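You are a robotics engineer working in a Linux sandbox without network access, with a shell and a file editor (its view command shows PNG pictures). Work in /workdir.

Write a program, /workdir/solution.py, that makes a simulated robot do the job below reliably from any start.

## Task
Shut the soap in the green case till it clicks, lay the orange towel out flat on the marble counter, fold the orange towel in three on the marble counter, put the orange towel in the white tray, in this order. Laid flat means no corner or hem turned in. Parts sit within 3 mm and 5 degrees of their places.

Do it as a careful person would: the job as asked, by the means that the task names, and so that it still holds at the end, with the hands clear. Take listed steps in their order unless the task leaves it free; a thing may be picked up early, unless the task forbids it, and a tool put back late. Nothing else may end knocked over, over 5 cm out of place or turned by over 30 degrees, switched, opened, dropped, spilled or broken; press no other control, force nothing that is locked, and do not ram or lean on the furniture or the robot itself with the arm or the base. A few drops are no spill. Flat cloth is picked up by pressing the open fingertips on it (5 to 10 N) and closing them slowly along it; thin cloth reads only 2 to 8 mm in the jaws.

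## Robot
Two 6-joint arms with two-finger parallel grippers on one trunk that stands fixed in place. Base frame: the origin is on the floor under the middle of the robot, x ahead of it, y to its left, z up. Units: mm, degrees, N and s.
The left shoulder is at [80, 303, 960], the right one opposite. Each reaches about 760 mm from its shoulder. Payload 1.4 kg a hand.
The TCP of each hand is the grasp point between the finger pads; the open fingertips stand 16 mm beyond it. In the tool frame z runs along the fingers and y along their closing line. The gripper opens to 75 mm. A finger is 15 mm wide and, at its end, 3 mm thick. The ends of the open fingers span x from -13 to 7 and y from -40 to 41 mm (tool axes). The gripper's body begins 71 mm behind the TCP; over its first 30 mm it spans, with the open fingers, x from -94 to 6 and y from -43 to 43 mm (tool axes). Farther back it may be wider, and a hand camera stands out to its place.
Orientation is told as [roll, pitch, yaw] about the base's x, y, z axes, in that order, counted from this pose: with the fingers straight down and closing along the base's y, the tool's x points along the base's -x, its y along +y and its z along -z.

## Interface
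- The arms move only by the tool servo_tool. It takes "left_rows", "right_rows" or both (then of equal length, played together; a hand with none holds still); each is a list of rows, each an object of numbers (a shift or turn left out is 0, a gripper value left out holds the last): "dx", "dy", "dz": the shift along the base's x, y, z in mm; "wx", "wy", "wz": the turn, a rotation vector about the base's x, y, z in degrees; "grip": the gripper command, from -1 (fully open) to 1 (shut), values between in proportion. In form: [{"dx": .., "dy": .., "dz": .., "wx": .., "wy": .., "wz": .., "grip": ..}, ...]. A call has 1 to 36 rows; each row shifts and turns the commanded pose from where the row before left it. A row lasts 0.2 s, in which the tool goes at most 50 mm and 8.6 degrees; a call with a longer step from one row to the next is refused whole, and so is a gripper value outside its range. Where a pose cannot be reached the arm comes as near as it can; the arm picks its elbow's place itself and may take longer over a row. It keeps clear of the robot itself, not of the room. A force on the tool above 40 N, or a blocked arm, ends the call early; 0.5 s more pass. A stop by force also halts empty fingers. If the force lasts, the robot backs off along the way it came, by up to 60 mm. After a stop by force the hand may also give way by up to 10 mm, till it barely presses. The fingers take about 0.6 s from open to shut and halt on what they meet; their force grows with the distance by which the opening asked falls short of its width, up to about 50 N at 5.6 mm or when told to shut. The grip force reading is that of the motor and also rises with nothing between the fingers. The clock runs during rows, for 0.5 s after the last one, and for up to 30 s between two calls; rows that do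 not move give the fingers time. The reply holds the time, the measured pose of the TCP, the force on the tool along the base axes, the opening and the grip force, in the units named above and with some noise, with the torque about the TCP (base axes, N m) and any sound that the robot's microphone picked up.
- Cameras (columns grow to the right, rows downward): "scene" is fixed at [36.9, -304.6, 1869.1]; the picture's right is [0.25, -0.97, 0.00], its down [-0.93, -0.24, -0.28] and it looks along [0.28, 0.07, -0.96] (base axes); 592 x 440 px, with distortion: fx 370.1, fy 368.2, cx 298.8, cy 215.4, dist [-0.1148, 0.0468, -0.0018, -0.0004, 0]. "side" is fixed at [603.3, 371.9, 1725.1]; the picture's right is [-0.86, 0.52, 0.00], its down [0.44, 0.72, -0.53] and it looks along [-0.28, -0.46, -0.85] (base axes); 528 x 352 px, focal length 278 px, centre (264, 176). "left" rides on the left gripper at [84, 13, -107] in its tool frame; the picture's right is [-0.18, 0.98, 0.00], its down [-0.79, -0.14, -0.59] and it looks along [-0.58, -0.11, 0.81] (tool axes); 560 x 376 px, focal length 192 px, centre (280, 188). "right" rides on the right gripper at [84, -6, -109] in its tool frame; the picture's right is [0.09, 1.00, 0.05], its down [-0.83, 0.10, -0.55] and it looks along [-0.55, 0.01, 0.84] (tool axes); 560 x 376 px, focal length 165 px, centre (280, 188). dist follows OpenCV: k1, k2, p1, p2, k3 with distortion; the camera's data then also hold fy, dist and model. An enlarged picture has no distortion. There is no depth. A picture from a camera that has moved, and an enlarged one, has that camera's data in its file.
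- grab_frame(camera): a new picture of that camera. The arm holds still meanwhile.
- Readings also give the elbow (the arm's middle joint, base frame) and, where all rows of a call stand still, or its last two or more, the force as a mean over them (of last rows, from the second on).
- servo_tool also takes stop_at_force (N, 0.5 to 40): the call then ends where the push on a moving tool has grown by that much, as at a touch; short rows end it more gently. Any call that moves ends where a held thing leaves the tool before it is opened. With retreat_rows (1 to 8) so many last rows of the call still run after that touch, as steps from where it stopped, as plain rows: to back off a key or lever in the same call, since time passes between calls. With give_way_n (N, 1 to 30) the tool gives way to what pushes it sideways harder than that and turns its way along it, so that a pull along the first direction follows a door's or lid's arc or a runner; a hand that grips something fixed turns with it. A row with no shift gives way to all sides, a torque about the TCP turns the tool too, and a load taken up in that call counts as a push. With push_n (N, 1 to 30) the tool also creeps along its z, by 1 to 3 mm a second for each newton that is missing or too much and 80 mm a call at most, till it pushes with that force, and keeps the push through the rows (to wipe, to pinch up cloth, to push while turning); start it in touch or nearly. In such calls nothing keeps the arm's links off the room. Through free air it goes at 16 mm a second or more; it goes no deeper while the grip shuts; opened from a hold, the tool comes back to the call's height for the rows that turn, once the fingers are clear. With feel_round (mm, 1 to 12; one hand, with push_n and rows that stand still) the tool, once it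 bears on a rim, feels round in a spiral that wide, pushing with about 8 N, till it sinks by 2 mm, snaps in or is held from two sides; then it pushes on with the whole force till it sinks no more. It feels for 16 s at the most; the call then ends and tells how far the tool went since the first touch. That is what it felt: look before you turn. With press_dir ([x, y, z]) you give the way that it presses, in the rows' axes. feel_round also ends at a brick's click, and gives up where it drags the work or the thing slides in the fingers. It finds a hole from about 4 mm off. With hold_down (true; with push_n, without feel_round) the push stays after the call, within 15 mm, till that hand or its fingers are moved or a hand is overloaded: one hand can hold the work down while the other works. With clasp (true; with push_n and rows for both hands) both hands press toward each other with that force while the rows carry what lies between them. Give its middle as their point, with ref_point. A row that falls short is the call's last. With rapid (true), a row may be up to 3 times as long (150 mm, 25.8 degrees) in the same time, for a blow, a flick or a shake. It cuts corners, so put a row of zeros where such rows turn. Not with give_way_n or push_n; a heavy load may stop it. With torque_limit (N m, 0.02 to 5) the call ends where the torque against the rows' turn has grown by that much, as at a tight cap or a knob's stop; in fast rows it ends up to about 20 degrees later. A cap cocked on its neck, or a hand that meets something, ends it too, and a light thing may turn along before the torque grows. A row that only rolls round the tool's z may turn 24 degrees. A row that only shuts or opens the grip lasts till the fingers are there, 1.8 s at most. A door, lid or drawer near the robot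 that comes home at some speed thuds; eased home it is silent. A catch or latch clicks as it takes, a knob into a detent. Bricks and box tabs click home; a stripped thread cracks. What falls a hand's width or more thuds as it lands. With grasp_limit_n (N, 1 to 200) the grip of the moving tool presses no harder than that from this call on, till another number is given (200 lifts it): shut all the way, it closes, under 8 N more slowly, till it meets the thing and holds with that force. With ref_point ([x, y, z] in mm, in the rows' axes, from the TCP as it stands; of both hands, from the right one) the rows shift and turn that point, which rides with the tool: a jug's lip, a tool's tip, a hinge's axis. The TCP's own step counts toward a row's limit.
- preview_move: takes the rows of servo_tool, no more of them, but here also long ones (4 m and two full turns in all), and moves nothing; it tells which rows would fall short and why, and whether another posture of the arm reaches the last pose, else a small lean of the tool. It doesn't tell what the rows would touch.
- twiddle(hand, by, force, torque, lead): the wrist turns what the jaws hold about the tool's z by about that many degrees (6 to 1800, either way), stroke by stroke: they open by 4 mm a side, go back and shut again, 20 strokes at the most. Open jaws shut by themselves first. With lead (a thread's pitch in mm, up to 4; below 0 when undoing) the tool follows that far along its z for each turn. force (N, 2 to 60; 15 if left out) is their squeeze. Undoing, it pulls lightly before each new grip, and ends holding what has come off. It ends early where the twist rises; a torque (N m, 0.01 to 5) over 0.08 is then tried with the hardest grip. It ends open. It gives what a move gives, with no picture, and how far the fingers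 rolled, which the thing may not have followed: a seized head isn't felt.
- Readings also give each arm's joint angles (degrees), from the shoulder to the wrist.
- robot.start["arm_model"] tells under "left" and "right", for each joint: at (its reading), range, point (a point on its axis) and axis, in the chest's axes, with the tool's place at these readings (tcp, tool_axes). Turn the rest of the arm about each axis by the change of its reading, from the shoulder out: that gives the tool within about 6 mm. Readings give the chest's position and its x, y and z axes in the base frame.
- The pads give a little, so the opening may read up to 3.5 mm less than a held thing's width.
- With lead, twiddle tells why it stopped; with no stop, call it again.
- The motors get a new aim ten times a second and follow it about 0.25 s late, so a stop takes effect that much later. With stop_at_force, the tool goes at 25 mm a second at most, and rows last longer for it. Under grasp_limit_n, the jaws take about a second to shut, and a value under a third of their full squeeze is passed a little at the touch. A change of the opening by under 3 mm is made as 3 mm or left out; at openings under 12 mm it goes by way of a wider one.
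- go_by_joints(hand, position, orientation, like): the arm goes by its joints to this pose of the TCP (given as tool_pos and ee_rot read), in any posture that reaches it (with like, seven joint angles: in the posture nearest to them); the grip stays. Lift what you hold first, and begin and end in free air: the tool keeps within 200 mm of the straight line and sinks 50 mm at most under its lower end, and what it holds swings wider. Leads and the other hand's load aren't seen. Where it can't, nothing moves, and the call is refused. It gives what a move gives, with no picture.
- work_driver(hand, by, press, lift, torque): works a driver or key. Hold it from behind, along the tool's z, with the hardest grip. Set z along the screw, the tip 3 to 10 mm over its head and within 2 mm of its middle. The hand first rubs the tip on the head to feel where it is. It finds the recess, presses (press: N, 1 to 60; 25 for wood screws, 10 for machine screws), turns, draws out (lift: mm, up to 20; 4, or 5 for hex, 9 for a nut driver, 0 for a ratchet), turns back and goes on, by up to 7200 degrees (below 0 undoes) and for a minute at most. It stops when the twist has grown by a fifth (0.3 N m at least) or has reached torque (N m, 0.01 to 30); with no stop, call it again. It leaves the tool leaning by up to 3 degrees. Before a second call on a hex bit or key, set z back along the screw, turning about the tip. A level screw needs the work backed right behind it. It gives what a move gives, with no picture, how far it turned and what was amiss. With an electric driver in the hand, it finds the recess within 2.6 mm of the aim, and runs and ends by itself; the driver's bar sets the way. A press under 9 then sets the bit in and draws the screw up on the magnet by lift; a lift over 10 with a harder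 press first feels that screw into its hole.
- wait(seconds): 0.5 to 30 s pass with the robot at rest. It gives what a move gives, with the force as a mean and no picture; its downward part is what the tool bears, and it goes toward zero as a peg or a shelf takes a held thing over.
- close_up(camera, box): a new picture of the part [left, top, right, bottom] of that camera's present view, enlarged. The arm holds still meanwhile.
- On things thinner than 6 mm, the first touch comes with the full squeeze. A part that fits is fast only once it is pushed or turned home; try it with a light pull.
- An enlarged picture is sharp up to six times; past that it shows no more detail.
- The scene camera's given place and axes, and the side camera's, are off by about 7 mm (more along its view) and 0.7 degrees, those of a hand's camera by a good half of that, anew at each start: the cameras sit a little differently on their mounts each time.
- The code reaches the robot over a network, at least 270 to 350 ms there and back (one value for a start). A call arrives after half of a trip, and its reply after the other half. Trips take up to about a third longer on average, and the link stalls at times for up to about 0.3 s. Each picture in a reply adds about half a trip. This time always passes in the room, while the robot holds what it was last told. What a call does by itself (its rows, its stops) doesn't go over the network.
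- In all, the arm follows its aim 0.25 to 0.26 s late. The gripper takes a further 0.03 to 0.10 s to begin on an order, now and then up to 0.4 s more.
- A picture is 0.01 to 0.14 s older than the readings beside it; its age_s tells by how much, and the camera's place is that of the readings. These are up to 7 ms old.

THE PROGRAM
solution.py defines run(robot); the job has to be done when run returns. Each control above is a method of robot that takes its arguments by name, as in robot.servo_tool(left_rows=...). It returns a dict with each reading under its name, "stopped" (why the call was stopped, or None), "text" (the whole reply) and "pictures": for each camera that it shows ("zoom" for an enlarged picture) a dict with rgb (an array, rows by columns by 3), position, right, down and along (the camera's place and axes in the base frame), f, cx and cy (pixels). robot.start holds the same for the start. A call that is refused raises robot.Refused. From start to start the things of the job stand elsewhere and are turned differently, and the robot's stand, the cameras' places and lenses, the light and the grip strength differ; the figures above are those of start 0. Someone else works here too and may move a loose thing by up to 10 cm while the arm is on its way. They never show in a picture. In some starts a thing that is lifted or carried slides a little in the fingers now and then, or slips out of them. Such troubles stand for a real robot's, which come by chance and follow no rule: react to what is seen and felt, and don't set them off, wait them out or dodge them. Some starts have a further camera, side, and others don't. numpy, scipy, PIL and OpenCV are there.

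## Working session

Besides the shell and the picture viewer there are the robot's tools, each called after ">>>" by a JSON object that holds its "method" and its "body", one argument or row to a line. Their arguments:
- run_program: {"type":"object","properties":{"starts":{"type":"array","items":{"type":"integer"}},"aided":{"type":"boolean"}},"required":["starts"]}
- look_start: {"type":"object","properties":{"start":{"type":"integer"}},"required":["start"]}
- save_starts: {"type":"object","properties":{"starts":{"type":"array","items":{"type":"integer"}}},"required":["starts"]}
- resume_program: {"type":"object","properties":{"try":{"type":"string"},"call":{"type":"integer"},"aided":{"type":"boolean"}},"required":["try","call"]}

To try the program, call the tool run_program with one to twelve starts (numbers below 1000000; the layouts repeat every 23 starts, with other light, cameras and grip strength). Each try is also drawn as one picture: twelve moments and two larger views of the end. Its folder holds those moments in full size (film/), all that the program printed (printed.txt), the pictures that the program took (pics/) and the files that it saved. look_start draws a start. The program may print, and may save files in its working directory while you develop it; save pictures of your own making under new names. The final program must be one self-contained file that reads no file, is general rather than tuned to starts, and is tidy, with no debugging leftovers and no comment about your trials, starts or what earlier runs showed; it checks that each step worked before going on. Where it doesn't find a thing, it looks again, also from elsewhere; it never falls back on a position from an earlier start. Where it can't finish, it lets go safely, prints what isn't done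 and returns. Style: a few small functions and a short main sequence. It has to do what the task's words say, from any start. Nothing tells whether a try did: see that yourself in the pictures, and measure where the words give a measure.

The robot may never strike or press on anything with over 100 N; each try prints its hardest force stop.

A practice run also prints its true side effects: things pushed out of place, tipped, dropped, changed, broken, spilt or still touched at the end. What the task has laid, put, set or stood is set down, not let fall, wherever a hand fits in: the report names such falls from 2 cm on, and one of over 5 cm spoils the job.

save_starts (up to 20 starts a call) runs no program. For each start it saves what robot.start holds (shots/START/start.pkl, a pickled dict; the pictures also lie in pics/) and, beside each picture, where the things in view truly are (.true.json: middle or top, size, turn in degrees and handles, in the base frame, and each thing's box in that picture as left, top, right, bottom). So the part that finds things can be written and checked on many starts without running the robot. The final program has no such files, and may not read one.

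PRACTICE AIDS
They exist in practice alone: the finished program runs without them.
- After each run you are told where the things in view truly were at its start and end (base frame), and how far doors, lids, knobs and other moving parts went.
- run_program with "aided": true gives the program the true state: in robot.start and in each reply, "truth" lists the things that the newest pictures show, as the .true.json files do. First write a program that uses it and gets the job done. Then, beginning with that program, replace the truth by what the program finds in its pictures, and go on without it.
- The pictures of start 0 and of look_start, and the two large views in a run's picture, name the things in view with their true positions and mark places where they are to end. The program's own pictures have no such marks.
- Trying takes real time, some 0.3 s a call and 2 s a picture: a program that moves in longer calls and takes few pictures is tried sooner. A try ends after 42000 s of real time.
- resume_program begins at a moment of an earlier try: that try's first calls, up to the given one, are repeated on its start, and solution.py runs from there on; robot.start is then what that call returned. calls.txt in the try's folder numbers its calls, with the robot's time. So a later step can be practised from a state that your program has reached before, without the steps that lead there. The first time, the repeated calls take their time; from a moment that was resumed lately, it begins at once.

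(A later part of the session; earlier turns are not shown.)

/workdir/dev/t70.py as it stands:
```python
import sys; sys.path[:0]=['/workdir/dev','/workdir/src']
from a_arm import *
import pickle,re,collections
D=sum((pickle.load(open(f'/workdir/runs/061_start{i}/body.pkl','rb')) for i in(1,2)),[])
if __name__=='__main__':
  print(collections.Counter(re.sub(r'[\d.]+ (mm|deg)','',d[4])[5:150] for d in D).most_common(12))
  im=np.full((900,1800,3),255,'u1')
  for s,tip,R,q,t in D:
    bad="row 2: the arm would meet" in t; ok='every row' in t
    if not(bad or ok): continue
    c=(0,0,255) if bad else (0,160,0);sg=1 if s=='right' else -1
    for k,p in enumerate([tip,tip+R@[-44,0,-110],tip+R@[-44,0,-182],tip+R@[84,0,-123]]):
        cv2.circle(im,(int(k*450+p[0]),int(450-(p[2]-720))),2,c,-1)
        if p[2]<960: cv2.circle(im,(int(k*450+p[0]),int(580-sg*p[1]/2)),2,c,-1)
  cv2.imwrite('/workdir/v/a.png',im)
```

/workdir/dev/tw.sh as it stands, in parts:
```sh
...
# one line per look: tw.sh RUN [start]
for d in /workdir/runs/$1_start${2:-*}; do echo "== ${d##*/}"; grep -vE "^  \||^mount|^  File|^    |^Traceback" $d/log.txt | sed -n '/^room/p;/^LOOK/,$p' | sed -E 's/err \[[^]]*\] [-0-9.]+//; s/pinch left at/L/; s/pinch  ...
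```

```bash
cd /workdir && cat > dev/t72.py <<'F'
from t70 import *
from scipy.optimize import minimize
np.set_printoptions(suppress=True,precision=0,linewidth=200)
X=[(s,tip,R,q,"row 2: the arm would meet the robot" in t,t) for s,tip,R,q,t in D if "row 2: the arm would meet the robot" in t or 'every row' in t]
T=np.array([x[1] for x in X]);R=np.array([x[2] for x in X]);Q=np.array([x[3] for x in X]);B=np.array([x[4] for x in X]);O=np.array([[60,300 if x[0]=='left' else -300,960.] for x in X])
def gap(p):
    xm,ym,z1,r,rc,cx,cz=p[:7];sp=p[7:].reshape(-1,2)
    P=T[:,None]+np.einsum('nij,kj->nki',R,np.c_[sp[:,0],0*sp[:,0],sp[:,1]])
    d=np.linalg.norm(P-np.clip(P,[-200,-ym,z1],[xm,ym,z1]),axis=-1)-r
    c=T+R@[cx,0,cz]-O
    return np.c_[d,np.linalg.norm(c[:,:2],axis=1)-rc]
def loss(p):
    g=gap(p).min(1);return np.minimum(np.logaddexp(0,np.where(B,g,-g)/3),5).sum()+1e-3*((p-p0)**2).sum()
for sp in ([-44,-100,-20,-40,-44,-190,30,-123],[-44,-100,-20,-40,30,-123],[-44,-100,20,-100]):
  p0=np.array([150,400,860,80,110,84,-123]+sp,float)
  r=minimize(loss,p0,method='Powell');r=minimize(loss,r.x,method='Nelder-Mead',options=dict(maxiter=8000,adaptive=True));g=gap(r.x).min(1)
  print(r.x,r.fun,B.sum(),'miss',[int((B&(g>m)).sum()) for m in(0,5,10,15)],'false',[int((~B&(g<-m)).sum()) for m in(0,5,10)])
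  if len(sp)==6:
   for i in np.flatnonzero(B&(g>8)|~B&(g<-10)): print(X[i][0],T[i],Q[i],gap(r.x)[i],X[i][5][80:110])
F
cd dev; python t72.py; grep -h -B3 -A16 "meet the robot" ../runs/054_start3/short.txt | head -30 | cut -c1-200; grep -n -B3 "meet the robot" ../runs/054_start3/log.txt | cut -c1-250
```

```text
[ 135.  406.  837.   92.   72.   90. -109.  -70. -102.  -31.  -56.  -44. -190.   38. -181.] 206.11000177548487 327 miss [40, 13, 2, 2] false [39, 19, 10]
[ 138.  407.  837.   89.   76.   86. -106.  -70. -100.  -31.  -56.   39. -175.] 205.7976075423775 327 miss [41, 13, 2, 1] false [41, 19, 11]
left [205. 377. 825.] [ 36.   2. 137.  58.   7. 101.] [ 21. -11. 120. 163.] 
left [186. 422. 849.] [ 12.   7. 136.  58.  17. -66.] [ 51.   8. 119. 133.] hort by 6.0 mm and 5.0 degrees
left [ 205.  337. 1015.] [ 37. -34. 118.  79. -15.  12.] [207. 156. 241. -22.] 
left [199. 216. 816.] [-28.  -3. 144.  40.   0.  14.] [63.  8. 67. 10.] hort by 4.0 mm and 0.0 degrees
left [215.  32. 864.] [-75.  -8. 145.  17.  12. -90.] [ 13. -12. 109. 209.] 
left [206. 433. 813.] [ 46.   4. 137.  41.   5.  40.] [57.  9. 80. 78.] hort by 9.0 mm and 2.0 degrees
left [234. 448. 758.] [ 36.   4. 156.   1.  -3. -40.] [ 50.  25. -10.  79.] 
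left [175.  99. 820.] [-52.   7. 133.  41.   0.  52.] [ 46. -12.  69. 127.] 
left [204. 403. 978.] [ 47. -34. 126.  66.  -8.  10.] [178. 123. 199. -12.] 
right [197. -74. 840.] [ 67.  19. 113.  64.   1.  99.] [ 14. -21. 117. 254.] 
right [ 191. -251.  976.] [ 18. -19. 118.  81.   0.  -6.] [179. 122. 225. -20.] 
right [ 183. -349.  893.] [-16. -20. 137.  63.   0.  18.] [105.  46. 142. -12.] 
right [ 215. -268.  975.] [ -7. -25. 123.  74.  15.  -5.] [185. 129. 211. -17.] 
right [ 175. -297.  910.] [-21. -37. 142.  75.   0. -80.] [ 86.  43. 163.  82.] short by 9.0 mm and 11.0 degre
right [ 199. -137.  754.] [ 27.  22. 140.  20.  27.   5.] [56. 17. 11. 43.] short by 4.0 mm and 1.0 degree
right [ 228. -270.  962.] [-22. -22. 127.  71.  32.  10.] [169. 117. 179. -16.] 
[ 128.  403.  843.  100.   70.   94. -123.  -58. -102.  -31.  -65.] 235.90371740103396 327 miss [45, 17, 10, 9] false [39, 24, 9]
right_grasp_force: 0.0
right_joint angles: [-9.3, 12.6, 0.0, 143.4, 10.2, 88.6, -4.4]
right_elbow: [137.2, -313.1, 1218.1]
right hand out of reach, approached as far as the arm can: row 2 (row 2: the arm would meet the robot's body; short by 5.0 mm and 0.0 degrees)
right joints allow a turn about the tool's z of: [120.0, -120.0]
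chest position: [0.1, 0.1, 960.0]
chest axes: [[1.0, 0.0, 0.0001], [0.0, 1.0, -0.0002], [-0.0001, 0.0002, 1.0]]{'right_rows': [{'dx': -5.0010530211263955, 'dy': -0.1831453342001385, 'dz': 0.04242545259530495, 'wx': -0.0022356851518724
time_s: 1241.2
left_tool_pos: [122.5, 541.7, 1022.6]
left_ee_rot: [0.7, -6.0, 75.6]
left_contact_force: [1.6, 4.0, 1.9]
left_torque: [0.1, 0.04, -0.01]
left_gripper_width: 57.7
left_grasp_force: 0.0
left_joint angles: [-75.1, -0.1, 0.0, 94.3, 79.8, 90.8, 0.5]
left_elbow: [65.0, 319.1, 1223.9]
right_tool_pos: [473.6, -287.0, 808.4]
right_ee_rot: [-39.2, -23.8, -30.7]
right_contact_force: [-0.4, -0.5, 0.7]
right_torque: [0.0, 0.02, 0.0]
134-
135-LOOK d39 1040s 0.89 224x371 g7 r0.16 0.88 [[21, -143, 28], [15, -495, -3], [259, -495, -5], [218, -102, -5]]
136-  smooth -10.0
137:ns   pinch right at [  52. -311.] yaw -7 lean 5 err [0.5 0.7 4.7] 15.6 c0 170 stopped:  ["right hand out of reach, approached as far as the arm can: row 2 (row 2: the arm would meet the robot's body; short by 5.0 mm and 0.0 degrees)"]
138:stopped:  ["right hand out of reach, approached as far as the arm can: row 2 (row 2: the arm would meet the robot's body; short by 5.0 mm and 0.0 degrees)"]
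```

```bash
cd /workdir && python - <<'F'
s=open('dev/t72.py').read()
s=s[:s.index('def gap')]+'''def gap(p):
    xm,ym,z1,r,rc,z2,cx,cz=p[:8];sp=p[8:].reshape(-1,2)
    P=T[:,None]+np.einsum('nij,kj->nki',R,np.c_[sp[:,0],0*sp[:,0],sp[:,1]])
    d=np.linalg.norm(P-np.clip(P,[-200,-ym,z1],[xm,ym,z1]),axis=-1)-r
    c=T+R@[cx,0,cz]-O
    return np.c_[d,np.linalg.norm(c-[0,0,z2],axis=1)-rc]
def loss(p):
    g=gap(p).min(1);return np.minimum(np.logaddexp(0,np.where(B,g,-g)/3),5).sum()+1e-3*((p-p0)**2).sum()
for sp in ([-60,-100,-30,-55],[-44,-80]):
  p0=np.array([140,400,840,90,131,-60,84,-123]+sp,float)
  r=minimize(loss,p0,method='Powell');r=minimize(loss,r.x,method='Nelder-Mead',options=dict(maxiter=8000,adaptive=True));g=gap(r.x).min(1)
  print(r.x,r.fun,B.sum(),'miss',[int((B&(g>m)).sum()) for m in(0,5,10,15)],'false',[int((~B&(g<-m)).sum()) for m in(0,5,10)])
  for i in np.flatnonzero(B&(g>8)): print(X[i][0],T[i],Q[i],gap(r.x)[i],X[i][5][80:110])
'''
open('dev/t73.py','w').write(s)
F
cd dev; python t73.py
```

```text
[ 126.  402.  840.  103.   85.  -31.   89. -118.  -60. -102.  -32.  -65.] 198.21998958126304 327 miss [41, 18, 12, 10] false [31, 15, 3]
left [186. 422. 849.] [ 12.   7. 136.  58.  17. -66.] [ 46.  11. 134.] hort by 6.0 mm and 5.0 degrees
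left [289. 140. 767.] [-51.  11. 153. -12.  31.  29.] [ 45.  42. 125.] hort by 41.0 mm and 9.0 degree
left [206. 433. 813.] [ 46.   4. 137.  41.   5.  40.] [47. 11. 69.] hort by 9.0 mm and 2.0 degrees
left [312. 333. 795.] [ -6.  -7. 163. -10.  26.  31.] [80. 70. 91.] hort by 4.0 mm and 1.0 degrees
right [307. -57. 848.] [ 69.  12. 141. -10. -51.  -4.] [ 46.  45. 139.] short by 4.0 mm and 2.0 degree
right [275. -20. 777.] [ 46.  22. 161. -54.   1. -50.] [ 46.  39. 189.] short by 42.0 mm and 15.0 degr
right [ 273. -175.  764.] [ 18.   4. 161. -14.  15.  -6.] [63. 48. 70.] short by 28.0 mm and 5.0 degre
right [ 175. -297.  910.] [-21. -37. 142.  75.   0. -80.] [ 74.  39. 102.] short by 9.0 mm and 11.0 degre
right [ 199. -137.  754.] [ 27.  22. 140.  20.  27.   5.] [46. 17. 51.] short by 4.0 mm and 1.0 degree
right [ 283. -354.  750.] [-17.   9. 152.   2.   4.   2.] [81. 65. 60.] short by 14.0 mm and 1.0 degre
right [273. -62. 776.] [ 56.  32. 110.  47. -27. -82.] [ 73.  52. 253.] short by 10.0 mm and 4.0 degre
right [ 262. -288.  758.] [-12.   4. 158.   2.  18.   4.] [60. 43. 36.] short by 17.0 mm and 2.0 degre
[ 123.  398.  838.  110.   85.  -30.   89. -119.  -36.  -71.] 215.07582779571678 327 miss [42, 24, 12, 10] false [37, 14, 2]
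left [186. 422. 849.] [ 12.   7. 136.  58.  17. -66.] [ 13. 134.] hort by 6.0 mm and 5.0 degrees
left [289. 140. 767.] [-51.  11. 153. -12.  31.  29.] [ 37. 124.] hort by 41.0 mm and 9.0 degree
left [190. 473. 805.] [ 42.   4. 139.  39.  -1. -80.] [  8. 157.] hort by 3.0 mm and 2.0 degrees
left [266. 208. 765.] [-35.   9. 147.  24.   0. -98.] [  9. 188.] hort by 9.0 mm and 5.0 degrees
left [206. 433. 813.] [ 46.   4. 137.  41.   5.  40.] [14. 70.] hort by 9.0 mm and 2.0 degrees
left [312. 333. 795.] [ -6.  -7. 163. -10.  26.  31.] [67. 90.] hort by 4.0 mm and 1.0 degrees
right [307. -57. 848.] [ 69.  12. 141. -10. -51.  -4.] [ 40. 138.] short by 4.0 mm and 2.0 degree
right [275. -20. 777.] [ 46.  22. 161. -54.   1. -50.] [ 35. 189.] short by 42.0 mm and 15.0 degr
right [ 186. -112.  824.] [ 42.  16. 124.  56.   4. -84.] [  8. 196.] short by 12.0 mm and 8.0 degre
right [185. -38. 840.] [ 56.  11. 122.  47.   0. -87.] [  8. 229.] short by 7.0 mm and 5.0 degree
right [ 273. -175.  764.] [ 18.   4. 161. -14.  15.  -6.] [45. 70.] short by 28.0 mm and 5.0 degre
right [ 175. -297.  910.] [-21. -37. 142.  75.   0. -80.] [ 40. 102.] short by 9.0 mm and 11.0 degre
right [174.  35. 850.] [ 66.  28.  96.  56.   0. -50.] [  9. 230.] short by 11.0 mm and 5.0 degre
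right [ 199. -137.  754.] [ 27.  22. 140.  20.  27.   5.] [16. 51.] short by 4.0 mm and 1.0 degree
right [ 283. -354.  750.] [-17.   9. 152.   2.   4.   2.] [62. 59.] short by 14.0 mm and 1.0 degre
right [273. -62. 776.] [ 56.  32. 110.  47. -27. -82.] [ 50. 253.] short by 10.0 mm and 4.0 degre
right [ 262. -288.  758.] [-12.   4. 158.   2.  18.   4.] [41. 35.] short by 17.0 mm and 2.0 degre
```

```bash
cd /workdir && python - <<'F'
s=open('dev/t72.py').read()
s=s[:s.index('def gap')]+'''def gap(p):
    xm,ym,z1,r,rc,z2,cx,cz,bx,bz,r2=p
    P=T[:,None]+np.einsum('nij,kj->nki',R,[[bx,0,bz],[cx,0,cz]])
    d=np.linalg.norm(P-np.clip(P,[-200,-ym,z1],[xm,ym,z1]),axis=-1)-[r,r2]
    c=P[:,1]-O
    return np.c_[d,np.linalg.norm(c-[0,0,z2],axis=1)-rc]
def loss(p):
    g=gap(p).min(1);return np.minimum(np.logaddexp(0,np.where(B,g,-g)/3),15).sum()+1e-3*((p-p0)**2).sum()
p0=np.array([125,400,840,108,90,-40,88,-123,-36,-71,65],float)
r=minimize(loss,p0,method='Powell');r=minimize(loss,r.x,method='Nelder-Mead',options=dict(maxiter=8000,adaptive=True))
for p in r.x,[125,400,835,110,0,-60,85,-125,-36,-72,68]:
  g=gap(p).min(1)
  print(p,r.fun,B.sum(),'miss',[int((B&(g>m)).sum()) for m in(0,5,10,15)],'false',[int((~B&(g<-m)).sum()) for m in(0,5,10)])
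  for i in np.flatnonzero(B&(g>12)): print(X[i][0],T[i],Q[i],gap(p)[i],X[i][5][80:110])
'''
open('dev/t73.py','w').write(s)
F
cd dev; python t73.py
```

```text
[ 121.  396.  833.  112.   78.    3.   97. -153.  -35.  -67.   49.] 186.9564408154723 327 miss [34, 15, 4, 1] false [36, 14, 2]
left [206. 433. 813.] [ 46.   4. 137.  41.   5.  40.] [ 14. 107.  77.] hort by 9.0 mm and 2.0 degrees
right [ 175. -297.  910.] [-21. -37. 142.  75.   0. -80.] [ 40. 191. 114.] short by 9.0 mm and 11.0 degre
right [ 199. -137.  754.] [ 27.  22. 140.  20.  27.   5.] [14. 15. 53.] short by 4.0 mm and 1.0 degree
[125, 400, 835, 110, 0, -60, 85, -125, -36, -72, 68] 186.9564408154723 327 miss [49, 26, 15, 9] false [74, 43, 24]
left [186. 422. 849.] [ 12.   7. 136.  58.  17. -66.] [ 13. 116. 230.] hort by 6.0 mm and 5.0 degrees
left [194. 383. 838.] [ 32.  -8. 142.  46.   0.  -1.] [15. 60. 96.] hort by 21.0 mm and 0.0 degree
left [187. 421. 968.] [ -8. -67. 152.  54.  47.  -8.] [ 87.  80. 101.] hort by 22.0 mm and 22.0 degre
left [206. 433. 813.] [ 46.   4. 137.  41.   5.  40.] [ 13.  63. 160.] hort by 9.0 mm and 2.0 degrees
left [246. 262. 940.] [-55. -55. 155.  44.  46.  -1.] [74. 59. 77.] hort by 22.0 mm and 17.0 degre
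right [ 224. -287.  866.] [  6. -15. 140.  50.  -4. -12.] [ 56.  78. 110.] short by 7.0 mm and 1.0 degree
right [ 175. -150.  892.] [ 33. -27. 144.  45.  21.   2.] [42. 72. 99.] short by 13.0 mm and 4.0 degre
right [ 175. -297.  910.] [-21. -37. 142.  75.   0. -80.] [ 43. 142. 206.] short by 9.0 mm and 11.0 degre
right [ 213. -348.  796.] [-20.  -0. 147.  33.   0. -11.] [13. 20. 83.] short by 23.0 mm and 2.0 degre
right [ 192. -404.  852.] [-25. -14. 143.  46. -18. -23.] [23. 53. 99.] short by 9.0 mm and 2.0 degree
right [ 236. -191.  906.] [ 54. -39. 151.  37. -30. -18.] [60. 42. 86.] short by 18.0 mm and 9.0 degre
right [ 201. -270.  837.] [  9. -11. 145.  46.   0. -12.] [24. 59. 91.] short by 34.0 mm and 4.0 degre
```

```bash
cd /workdir && grep -h -A2 "smooth" runs/059_start*/log.txt | grep -E "pinch|smooth|slid" | tr '\n' ' ' | sed -E 's/smooth/\nsmooth/g; s/ +/ /g; s/pinch//g; s/stopped in row//g; s/; the command[^]]*\]//g' | cut -c1-190 | grep -E "smooth [0-9]" | head -40; for s in 115 117 120 121; do cp runs/059_start$s/cal.pkl dev/cal$s.pkl; grep -B1 -m1 "^tray" runs/059_start$s/log.txt | head -1 | cut -c1-30; done; sed -n 1,5p runs/059_start117/calls.txt | cut -c1-150
```

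```text
smooth 25.0  right at [ 198. -171.] yaw 15 lean 5 err [ 0.4 -0.6 3.5] 7.0 c0 49 stopped:  2 (right hand): the force on the tool passed its limit at 44 [] slid [0. 0. 0.] 
smooth 12.0  right at [ 207. -476.] yaw -22 lean 5 err [0.8 2.3 3.4] 5.1 c1 56 slid [-8.4 2.2 8.9] 
smooth 10.0  right at [ 206. -178.] yaw 14 lean 5 err [-0.1 1.1 2.3] 6.4 c0 38 slid [-10.4 -0.2 8.1] 
smooth 25.0  right at [ 199. -167.] yaw 15 lean 5 err [-0.8 0.1 3.2] 7.6 c1 50 stopped:  2 (right hand): the force on the tool passed its limit at 44 [] slid [0. 0. 0.] 
smooth 21.0  right at [ 202. -474.] yaw -22 lean 5 err [ 2.7 -2.3 4.5] 5.2 c0 65 stopped:  3 (right hand): the force on the tool passed its limit at 40 [] slid [0. 0. 0.] 
smooth 10.0  right at [ 210. -464.] yaw -20 lean 5 err [ 0.2 -1.3 2.4] 4.5 c0 38 slid [-7.8 -0.6 12.4] 
smooth 8.0  right at [ 214. -165.] yaw 15 lean 5 err [-0.6 -0.8 2.4] 6.0 c1 36 slid [-7.8 -1.1 7.9] 
smooth 8.0  right at [ 214. -164.] yaw 15 lean 5 err [-1.7 0.1 2.1] 7.2 c1 37 slid [-9. 0.5 8. ] 
smooth 50.0  right at [ 152. -213.] yaw 10 lean 35 err [6.9 1.4 5.4] 4.3 c2 44 slid [ 7.8 3.7 11.4] 
smooth 26.0  left at [173. 71.] yaw -21 lean 35 err [ 5.8 -0.6 5.3] 3.9 c3 55 slid [ 6.8 -8.6 9. ] 
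smooth 18.0  right at [184. -67.] yaw 100 lean 35 err [3.8 2.7 2.6] 4.1 c3 199 slid [5.4 6. 7.3] 
smooth 10.0 ns  right at [ 192. -214.] yaw 9 lean 35 err [ 6.3 -1.4 5.3] 4.0 c3 59 slid [ 8.4 2.2 10. ] 
smooth 32.0  right at [172. -37.] yaw 34 lean 10 err [0.3 1. 2.8] 7.0 c0 74 slid [-11.8 -1.9 7.4] 
smooth 10.0  right at [ 205. -175.] yaw 16 lean 5 err [ 1.1 -0.6 1.7] 6.2 c1 193 slid [-15. -2.9 6.4] 
smooth 12.0  right at [203. -25.] yaw 33 lean 15 err [ 0.8 -0.5 3.5] 5.9 c0 67 slid [-6.3 -1.1 7.5] 
smooth 13.0  right at [206. -32.] yaw 29 lean 19 err [4. 2.8 5. ] 5.7 c3 71 slid [-2. 3.4 8.9] 
smooth 55.0  right at [ 156. -171.] yaw 21 lean 5 err [-0.6 2.7 3.9] 8.6 c2 67 slid [-19.3 -0.3 8.8] 
smooth 9.0  left at [201. 117.] yaw -28 lean 5 err [1.1 0.5 3.3] 7.8 c1 66 slid [-12.3 2.3 7.9] 
smooth 28.0  left at [176. 56.] yaw -29 lean 20 err [ 1.9 -0.7 4.2] 5.5 c0 58 slid [-3.8 -3.2 8.7] 
smooth 8.0  right at [ 196. -240.] yaw 7 lean 15 err [-0.2 0.1 3.9] 5.8 c1 63 slid [-7.9 -1.2 8.2] 
smooth 20.0  right at [ 200. -336.] yaw -5 lean 5 err [0.7 0.1 4.5] 7.4 c2 48 slid [-17.8 -1.6 9.3] 
smooth 7.0  right at [202. -37.] yaw 32 lean 10 err [-1. -0. 3.9] 5.6 c3 67 slid [-12.2 -3.3 7.9] 
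LOOK d59 1602s 0.37 258x135 g8
LOOK d33 615s 0.37 249x137 g10
LOOK d37 832s 0.38 259x136 g8 
LOOK d71 1850s 0.37 251x138 g7
1 3.7 s servo_tool
2 4.2 s grab_frame
3 5.1 s grab_frame
4 5.7 s close_up
5 6.2 s close_up
```

```bash
cd /workdir && cp -r src src_bak4 && cat src/f_soap.py
```

```text
from e_fold import *


# ---------------------------------------------------------------- the soap and its case

Shape = namedtuple("Shape", "size radius profile")           # the profile lists heights and insets of the wall
Part = namedtuple("Part", "shape foot axes")                 # its x axis runs along its length
Transfer = namedtuple("Transfer", "flaw hand hold part place")   # the hold is the fingertips' pose in the part's axes
SOAP = Shape((62, 36, 22), 5, ((0, 5), (1.5, 1.5), (5, 0), (17, 0), (20.6, 1.3), (22, 4.5)))
CASE = Shape((84, 56, 18), 8.1, ((0, 3.4), (1.5, 1), (5, 0), (10.3, 0), (18, 3.9)))
LID = Shape((84, 56, 20), 7.2, ((0, 0.9), (3.4, 0), (15.6, 0), (18.7, 1.4), (20, 4.8)))
BOARD = Shape((240, 110, 6), 5, ((0, 0), (6, 0)))


def surface(shape):
    """Points on the rounded corners of a shape, counted from the middle of its foot."""
    ways = np.array([toward(quarter + angle) for quarter in range(0, 360, 90) for angle in (1, 30, 60, 89)])
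    centres = np.sign(ways) * (np.array(shape.size) / 2 - shape.radius)
    return np.concatenate([centres + (shape.radius - inset) * ways + height * UP for height, inset in shape.profile])


def placed(part, points=None):
    """Points given in the part's own axes, or else its surface, in the base frame."""
    return part.foot + (surface(part.shape) if points is None else points) @ part.axes.T


def contour(camera, part, cover):
    """Points of the part, in its own axes, along its outline where the cover leaves it free; and its normals there."""
    pixels = project(camera, placed(part))
    hull = cv2.convexHull(np.float32(pixels), returnPoints=False)[:, 0]
    hull = np.r_[hull, hull[0]]
    sides = np.diff(pixels[hull], axis=0)
    run = np.r_[0, np.cumsum(np.linalg.norm(sides, axis=1))]
    marks = (np.arange(200) + 0.5) / 200 * run[-1]
    normals = (sides[:, ::-1] * [1, -1] / np.diff(run)[:, None])[np.searchsorted(run, marks) - 1]
    points = np.column_stack([np.interp(marks, run, values) for values in surface(part.shape)[hull].T])
    if cover is None:
        return points, normals
    hull = cv2.convexHull(np.float32(project(camera, placed(cover))))
    inside = np.array([cv2.pointPolygonTest(hull, pixel, True) for pixel in project(camera, placed(part, points))])
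    free = inside <= max(-5, np.sort(inside)[10])
    return points[free], normals[free]


def edge_strength(tones, pixels, normals, sigma):
    """How surely, from 0 to 1, the tones drop at these pixels along the normals."""
    smooth = blur(tones, sigma)
    steps = (sample(smooth, pixels - sigma * normals) - sample(smooth, pixels + sigma * normals)).clip(0).sum(-1)
    return steps / (steps + 0.05)


def refine(camera, guess, cover=None, search=20):
    """The part moved till its outline fits the picture; None if it is not about there."""
    red, green, blue = np.moveaxis(np.log(camera["rgb"] + 6.0), -1, 0)
    tones = np.dstack([green, -green, red - blue, blue - red] if guess.shape is SOAP else [(green - red) / 5] * 2)
    scale, middle = camera["f"] / ((guess.foot - camera["position"]) @ camera["along"]), guess.shape.size[2] / 2

    def moved(change):
        return raised(shifted(guess, *change[:2], middle)._replace(axes=guess.axes @ rot(change[3:])), -middle)

    def drawn(change):
        return project(camera, placed(moved(change), points * (1 + change[2] / 100)))

    def misses(change):
        return np.sum((drawn(change) - edges) * normals, 1)[seen] / scale

    (points, normals), steps = contour(camera, guess, cover), np.linspace(-search, search, 27)
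    shifts = np.array(list(product(steps, steps, [0])))
    strengths = edge_strength(tones, project(camera, placed(guess, points + shifts[:, None])), normals, 0.9 * scale)
    change = np.r_[shifts[strengths.mean(1).argmax()], 0, 0, 0]
    stiffness = np.array([0, 0, 0.1, 3, 3, 0] if cover else [0, 0, 0.1, 0.08, 0.08, 0])
    for search in (5, 3, 2):
        (points, normals), offsets = contour(camera, moved(change), cover), np.arange(-search, search, 0.1)[:, None]
        pixels = drawn(change) + scale * offsets[:, None] * normals
        strengths = edge_strength(tones, pixels, normals, 1.3) * (1 - 0.02 * np.abs(offsets))
        edges, seen = pixels[strengths.argmax(0), np.arange(len(points))], strengths.max(0) > 0.25
        change = optimize.least_squares(lambda c: np.r_[misses(c), np.tile(c * stiffness, 10)], change,
                                        loss="cauchy", f_scale=search / 4).x
    share = np.sum(np.abs(misses(change)) < 1.2) / len(points)
    DBG("fit", camera, guess, cover, change, drawn(change), edges, seen, scale, share)
    part, ray = moved(change), guess.foot - camera["position"]
    nearer = ray * change[2] / 100 / (1 + (ray[2] / 200)**2)
    return part._replace(foot=part.foot - nearer) if share > 0.5 and abs(change[2]) < 10 else None


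def find_part(view, fill, shape, level, least=0.026):
    """The part of this shape whose rim at this level fits a top view best; or None. And the pixels it takes."""
    score, middle, yaw = find_oblong(view, fill, shape.size, np.arange(-90, 90, 3))
    part = Part(shape, middle, rot(UP * yaw))
    DBG("say", "  |", "part", "%.3f" % score)
    if score < least:
        return None, np.zeros_like(view.seen)
    return part._replace(foot=view.lowered(middle, level)), covers(part, view.points, 0)


def find_parts(counter, view):
    """The board, the soap, the case and the lid in a top view, with None for those that do not show."""
    bright, red, yellow = shades(view.rgb, view.seen)
    relief, level = blur(np.abs(blur(bright, 1) - blur(bright, 3)), 1), counter.origin[2]
    over = counter.behind_edge(view)
    green = over & (red < -0.15) & (yellow > -0.05)
    cream = over & (bright > -0.3) & (np.abs(red + yellow - 0.1) < 0.25) & (red > -0.1)
    soap, soapy = find_part(view, cream / (1 + (relief / 0.03)**2), SOAP, level + 24)
    wood = np.where(grown(green | soapy, 2), 0.7, np.clip(16 * (red + yellow) * over - 2, -2, 1))
    (board, _), parts = find_part(view, wood, BOARD, level + 4, 0.012), {SOAP: soap}
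    for _ in range(2):
        part, inside = find_part(view, ndimage.binary_fill_holes(green | grown(soapy, 3) & grown(green, 8)), LID, level + 15)
        if part:
            shape, green = CASE if relief[grown(inside, -5)].mean() > 0.018 else LID, green & ~grown(inside, 2)
            parts.setdefault(shape, part._replace(shape=shape))
    for part in filter(None, parts.values()):
        part.foot[2] = level + BOARD.size[2] * (min(2 * overlap(part, board), 1)**0.4 if board else 1)
    DBG("parts", counter, view, parts, board)
    return board, parts[SOAP], parts.get(CASE), parts.get(LID)


def borne(part, board):
    """Of a hundred points spread over the part's foot, those that lie over the board."""
    points = placed(part, np.mgrid[-4.5:5, -4.5:5, :1].reshape(3, -1).T / 9.5 * part.shape.size)
    return points[covers(board, points, 0)]


def overlap(part, board):
    return len(borne(part, board)) / 100


def turned(part, degrees):
    return part._replace(axes=part.axes @ rot(UP * degrees))


def shifted(part, *shift):
    return part._replace(foot=placed(part, np.array(shift)))


def raised(part, height):
    return shifted(part, 0, 0, height)


def levelled(part):
    middle = part.shape.size[2] / 2
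    return raised(raised(part, middle)._replace(axes=rot(UP * heading(part.axes[:, 0]))), -middle)


def covers(part, points, margin):
    """For each point, whether it lies over the part's outline grown by this margin."""
    return np.all((np.abs((points - part.foot) @ part.axes) < np.array(part.shape.size) / 2 + margin)[..., :2], -1)


def reach_for(hand, part, hold, margin=1):
    """The pose in which the hand has this hold on the part, and how far both must tilt outward for the reach."""
    for tilt in range(0, 16, 3):
        axes = rot(toward(heading(part.foot - hand.root) - 90) * tilt) @ part.axes
        tip, axes = part.foot + axes @ hold[0], axes @ hold[1]
        if all(hand.slack(tip + rise * UP, axes) > margin for rise in (-8, 55)):
            break
    return tip, axes, tilt


def plan_transfer(hands, part, place, height=6, awkward=False):
    """A hand and a hold at this height with which it reaches both, each turned end for end to suit it; or None.

    An awkward hold, askew and more tilted, reaches farther."""
    options = []
    for hand, lean, skew in product(hands, range(-10, 31, 5), (0, -20, 20) if awkward else [0]):
        hold = UP * (height + abs(lean) / 12), tool_axes(skew, lean)
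        tilts, turns = zip(*[min((reach_for(hand, turned(end, turn), hold, 3)[2], turn) for turn in (0, 180))
                             for end in (part, place)])
        if tilts[0] <= 6 + 6 * awkward and tilts[1] <= 3 * (part.shape is SOAP) + 6 * awkward:
            flaw = tilts[0] + 3 * tilts[1] + abs(lean - 5) / 5 + abs(skew) / 4
            options.append(Transfer(flaw, hand, hold, *map(turned, (part, place), turns)))
    return min(options, key=lambda option: option.flaw, default=None)


def inspect(hand, part, cover=None, search=20):
    """The part as the hand's camera shows it, or None if it is not about there."""
    tip, axes = hand.pose()
    return refine(hand.picture((placed(part) - tip) @ axes, 10 + search), part, cover, search)


def held(hand, hold, shape):
    tip, axes = hand.pose()
    return Part(shape, tip - axes @ hold[1].T @ hold[0], axes @ hold[1].T)


def seen_hold(hand, hold, shape):
    """The hold as the hand's camera shows it, for the part may slide in the fingers."""
    seen, (tip, axes) = inspect(hand, held(hand, hold, shape), search=8), hand.pose()
    return ((tip - seen.foot) @ seen.axes, seen.axes.T @ axes) if seen else hold


def hover(hand, part, hold, height, within=np.inf):
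    """Brings the hand so far above its hold on the part."""
    tip, axes, _ = reach_for(hand, part, hold)
    return hand.move(tip + height * UP, axes, 80) and hand.settle(within)


def release(hand, opening):
    """Opens the fingers and draws them up."""
    hand.play([grip_row(opening)] + hand.line(hand.goal[0] + 45 * UP, speed=70))
    DBG("true", hand, "free")


def take(counter, plan, lift):
    """Grips the part and lifts it so far; returns the plan with the part as it lay and the true hold, or None."""
    _, hand, hold, part, _ = plan
    width, (tip, axes, _) = part.shape.size[1], reach_for(hand, part, hold)
    DBG("say", "take", plan.flaw, hand.side, rotvec(hold[1] @ DOWN)[1].round())
    skew = abs(hold[1][0, 1])
    hand.play([grip_row(width + 12 + 20 * skew)] + hand.travel(tip + 55 * UP, axes))
    hand.sight(counter.chart)
    part = inspect(hand, part)
    part = part and levelled(part)
    if part and hover(hand, part, hold, 22, 2) and hover(hand, part, hold, 0, 1.5):
        hand.play([grip_row(0)], grasp_limit_n=25)
        tip, axes = hand.pose()
        axes = part.axes.T @ axes
        got = (tip - part.foot) @ part.axes, rot(np.degrees(np.cross(axes[:, 1], hold[1][:, 1]))) @ axes
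        DBG("shut", hand)
        if abs(hand.width() - width) < 4 + 15 * skew and hover(hand, part, hold, lift):
            return plan._replace(part=part, hold=seen_hold(hand, got, part.shape))
    release(hand, width + 12)
    return None


def set_down(plan, place, lift):
    """Sets what the hand still holds down at a place."""
    if plan.hand.width() > 30 and hover(plan.hand, place, plan.hold, lift):
        hover(plan.hand, place, plan.hold, -2)
    release(plan.hand, max(plan.hand.width(), plan.part.shape.size[1]) + 12)


def move_part(counter, plan, lift):
    plan = plan and take(counter, plan, lift)
    if plan:
        set_down(plan, plan.place, lift)


def bring(counter, plan, steps):
    """Carries the part over the case and lowers the fingertips by sight to these heights.

    Returns the case and how far the part is off its middle; or None and infinity."""
    plan = take(counter, plan, 46)
    if not plan:
        return None, np.inf
    _, hand, hold, part, case = plan
    for height, within in steps:
        for _ in range(4):
            gap = height + abs(5 * hold[1][2, 0]) - hold[0][2]
            arrived = hover(hand, case, hold, gap, within)
            hold = seen_hold(hand, hold, SOAP) if arrived and part.shape is SOAP else hold
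            load = held(hand, hold, part.shape)
            case = arrived and inspect(hand, case, load, gap / 2)
            if not case:
                hand.move(np.r_[hand.goal[0][:2], part.foot[2] + hold[0][2] + 46], speed=80)
                set_down(plan, part, 46)
                return None, np.inf
            miss = np.linalg.norm((load.foot - case.foot - gap * UP) * [1, 1, 0.5])
            if miss < within + 0.5:
                break
        DBG("true", hand, "down")
    return case, miss


def put_soap_in(counter, plan):
    """Lets the soap go with the fingertips just over the rim; tells whether it was well aimed."""
    hand, width, (case, miss) = plan.hand, SOAP.size[1], bring(counter, plan, ((54, 4), (36, 1.5), (23.5, 1)))
    if case:
        hand.play([grip_row(width + 5)] + hand.line(hand.goal[0] + 12 * UP, speed=40) + [{}, grip_row(width - 8)])
        release(hand, width + 5)
    return miss < 2.5


def square_up(hand, hold, case, extra):
    """Squeezes lid and case flush at their sides and pushes the lid's end flush, so that it drops over the lip."""
    hand.play([grip_row(75)])
    hover(hand, case, hold, -1, 2)
    hand.play([grip_row(0)], grasp_limit_n=10)
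    DBG("true", hand, "squeezed")
    release(hand, 72)
    hand.play([grip_row(20)])
    for along, height in ((-68, 45), (-68, 17), (extra - 45, 17), (-58, 19), (-58, 45)):
        hover(hand, shifted(case, along, 0, 0), hold, height, 3)
    DBG("true", hand, "pushed")


def press_home(hand, case):
    """Presses on the middle of the lid, harder and harder, until it clicks."""
    top = raised(case, 32).foot
    hand.play(hand.line(top + 18 * UP, speed=80) + hand.line(top, speed=40))
    for force in (6, 12, 18, 24, 30):
        if "snap" in hand.heard or not hand.play(hand.bear_down(force) + [{}]):
            break
    DBG("true", hand, force)
    hand.play(hand.bear_down(0) + [{}] + hand.line(top + 50 * UP, speed=100))
    return "snap" in hand.heard


def put_lid_on(counter, plan, extra):
    """Lays the lid on, a little short, pushes it flush, so much extra, and presses it home; tells whether it clicks."""
    hand = plan.hand
    hand.heard, (case, _) = "", bring(counter, plan, ((54, 4), (30, 1)))
    if case:
        hand.move(hand.goal[0] - 10 * UP - (3.5 + extra) * case.axes[:, 0], speed=40)
        hand.settle(1.5, 3)
        DBG("true", hand, "down")
        square_up(hand, plan.hold, case, extra)
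    return bool(case) and press_home(hand, shifted(case, 5, 0, 0))


def lies_inside(counter, soap, case, within):
    """Whether the soap lies flat and square in the case, within this distance of its middle."""
    if not covers(case, placed(soap), 0).all():
        return False
    pixels = project(counter.robot.start["pictures"]["scene"], placed(case))
    box = np.r_[pixels.min(0) - 15, pixels.max(0) + 15].tolist()
    camera, seat = counter.robot.close_up(camera="scene", box=box)["pictures"]["zoom"], raised(case, 4)._replace(shape=SOAP)
    case, soap = refine(camera, case, seat, 5), refine(camera, seat, None, 8)
    DBG("say", "seen", case and soap and np.r_[((levelled(soap).foot - case.foot) @ case.axes)[:2], rotvec(soap.axes @ case.axes.T)[2]])
    return bool(case and soap and np.linalg.norm((levelled(soap).foot - case.foot)[:2]) < within
                and abs(rotvec(soap.axes @ case.axes.T)[2]) < within + 2)


def on_board(board, part):
    return (part.foot - board.foot) @ board.axes


def slide_part(counter, hand, board, part, top, goal):
    """Slides a part to goal by pressing on it, where the board bears it, at this height over its foot."""
    spot = top * UP + (borne(part, board).mean(0) - part.foot if part.shape is LID and overlap(part, board) > 0.2 else 0)
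    poise_to_slide(counter, hand, part.foot + spot, goal - part.foot, 20)
    part = inspect(hand, part)
    if part:
        slide(hand, levelled(part).foot + spot, (goal - part.foot) * [1, 1, 0], 7)


def is_free(part, others, margin):
    return not any(covers(a, placed(b), margin).any() for other in others for a, b in ((part, other), (other, part)))


def nearest_place(hand, board, part, others):
    """The free place on the board that is nearest to the arm, with the part's length turned toward it."""
    feet = placed(board, np.array(list(product(range(-76, 77, 8), (-16, 0, 16), [2]))))
    places = (Part(part.shape, foot, rot(UP * heading(foot - hand.root)))
              for foot in sorted(feet, key=lambda foot: np.linalg.norm(foot - hand.root)))
    return next((place for place in places if is_free(place, others, 10)), part)


def slide_goal(board, part, others):
    """How far the part can be slid toward the front: along the board, or round it if it lies beside it."""
    x, y, z = on_board(board, part)
    x, y = (-70, 0) if overlap(part, board) > 0.15 else (max(x - 100, -70), y) if y < -95 else (max(x - 50, 170), -110)
    feet = np.linspace(part.foot, shifted(board, x, y, z).foot, 25)
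    return next((foot for foot, ahead in zip(feet, feet[1:]) if not is_free(part._replace(foot=ahead), others, 6)), feet[-1])


def fetch(counter, hands, board, part, parts):
    """Carries a part to where it is easier to reach, or slides it nearer; tells whether either could be done."""
    others = [other for other in parts if not covers(part, other.foot, 0)]
    hand, (height, top) = nearest(hands, board.foot), {SOAP: (12, 22), CASE: (4, 6 if len(others) == 2 else 26), LID: (6, 20)}[part.shape]
    place, goal = nearest_place(hand, board, part, others), slide_goal(board, part, others)
    if np.linalg.norm(place.foot - part.foot) < 25 and abs(place.axes[:, 0] @ part.axes[:, 1]) < 0.45:
        return False
    can_slide = np.linalg.norm(goal - part.foot) > 20
    plan = plan_transfer(hands, part, place, height, not can_slide)
    if plan:
        move_part(counter, plan, 32)
    elif can_slide:
        slide_part(counter, nearest(hands, part.foot), board, part, top, goal)
    return bool(plan or can_slide)


def steady_case(counter, hands, board, soap, case):
    """Slides the case onto the board or off it if it teeters on its edge; tells whether it had to."""
    share, (x, y, _) = overlap(case, board), on_board(board, case)
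    if 0 < share < 0.7:
        goal = (np.clip(x, -75, 75), 0) if share > 0.2 else (x + 15 * np.sign(x) * (abs(x) > 120), 1.2 * y)
        top = 26 if covers(case, soap.foot, 0) else 6
        slide_part(counter, nearest(hands, case.foot), board, case, top, shifted(board, *goal, 0).foot)
    return 0 < share < 0.7


def make_room(counter, plan, board, case, lid):
    """Slides the case or the lid aside if it is in the way of the fingers; tells whether it had to."""
    part = plan.part
    fingers = part.foot + np.outer([1, -1], part.axes[:, 1]) * (part.shape.size[1] / 2 + 4)
    for other in (case, lid):
        if covers(other, fingers, 5).any() and not covers(other, part.foot, 0):
            moved, other = (lid, case) if part.shape is LID else (other, part)
            slide_part(counter, plan.hand, board, moved, 20 if moved is lid else 6, moved.foot + 15 * unit(moved.foot - other.foot))
            return True
    return False


def look_for_soap(counter, hands, lid_moved):
    """The board, the soap, the case and the lid; the soap and the case are None while the lid covers them."""
    park(hands)
    for view in counter.views(counter.at(190, counter.end + 50, 15), 230):
        board, soap, case, lid = find_parts(counter, view)
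        if board and lid and lid_moved and (case is None or covers(case, lid.foot, 0)):
            return board, None, None, lid
        if board and soap and case and lid:
            if covers(case, soap.foot, 0):
                soap.foot[2] = case.foot[2] + (4 if covers(case, placed(soap), -1).all() else 9)
            return board, soap, case, lid
    raise Failed("the soap, its case or its lid is not in sight")


def shut_soap(counter, hands):
    """Puts the soap into its case and presses the lid on until it clicks."""
    lid_place, inside = None, False
    for attempt in range(DBG("tries", 24)):
        board, soap, case, lid = look_for_soap(counter, hands, lid_place)
        if not case:
            move_part(counter, plan_transfer(hands, raised(lid, 15), lid_place), 35)
            inside = False
            continue
        if steady_case(counter, hands, board, soap, case):
            continue
        inside = inside and lies_inside(counter, soap, case, 2.5 + attempt / 10)
        part, height = (lid, 6) if inside else (soap, 15.5 if covers(case, soap.foot, 0) else 14)
        plan = plan_transfer(hands, part, case, height)
        if (not plan or inside and overlap(case, board) == 0) and any(
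                fetch(counter, hands, board, thing, (soap, case, lid)) for thing in (case, part)):
            continue
        if not plan:
            raise Failed("the soap, its case or its lid is out of reach")
        if make_room(counter, plan, board, case, lid):
            continue
        if not inside:
            inside = put_soap_in(counter, plan)
        elif put_lid_on(counter, plan, 3 if lid_place else 0):
            return
        else:
            lid_place = lid
    raise Failed("the lid does not click shut")
```

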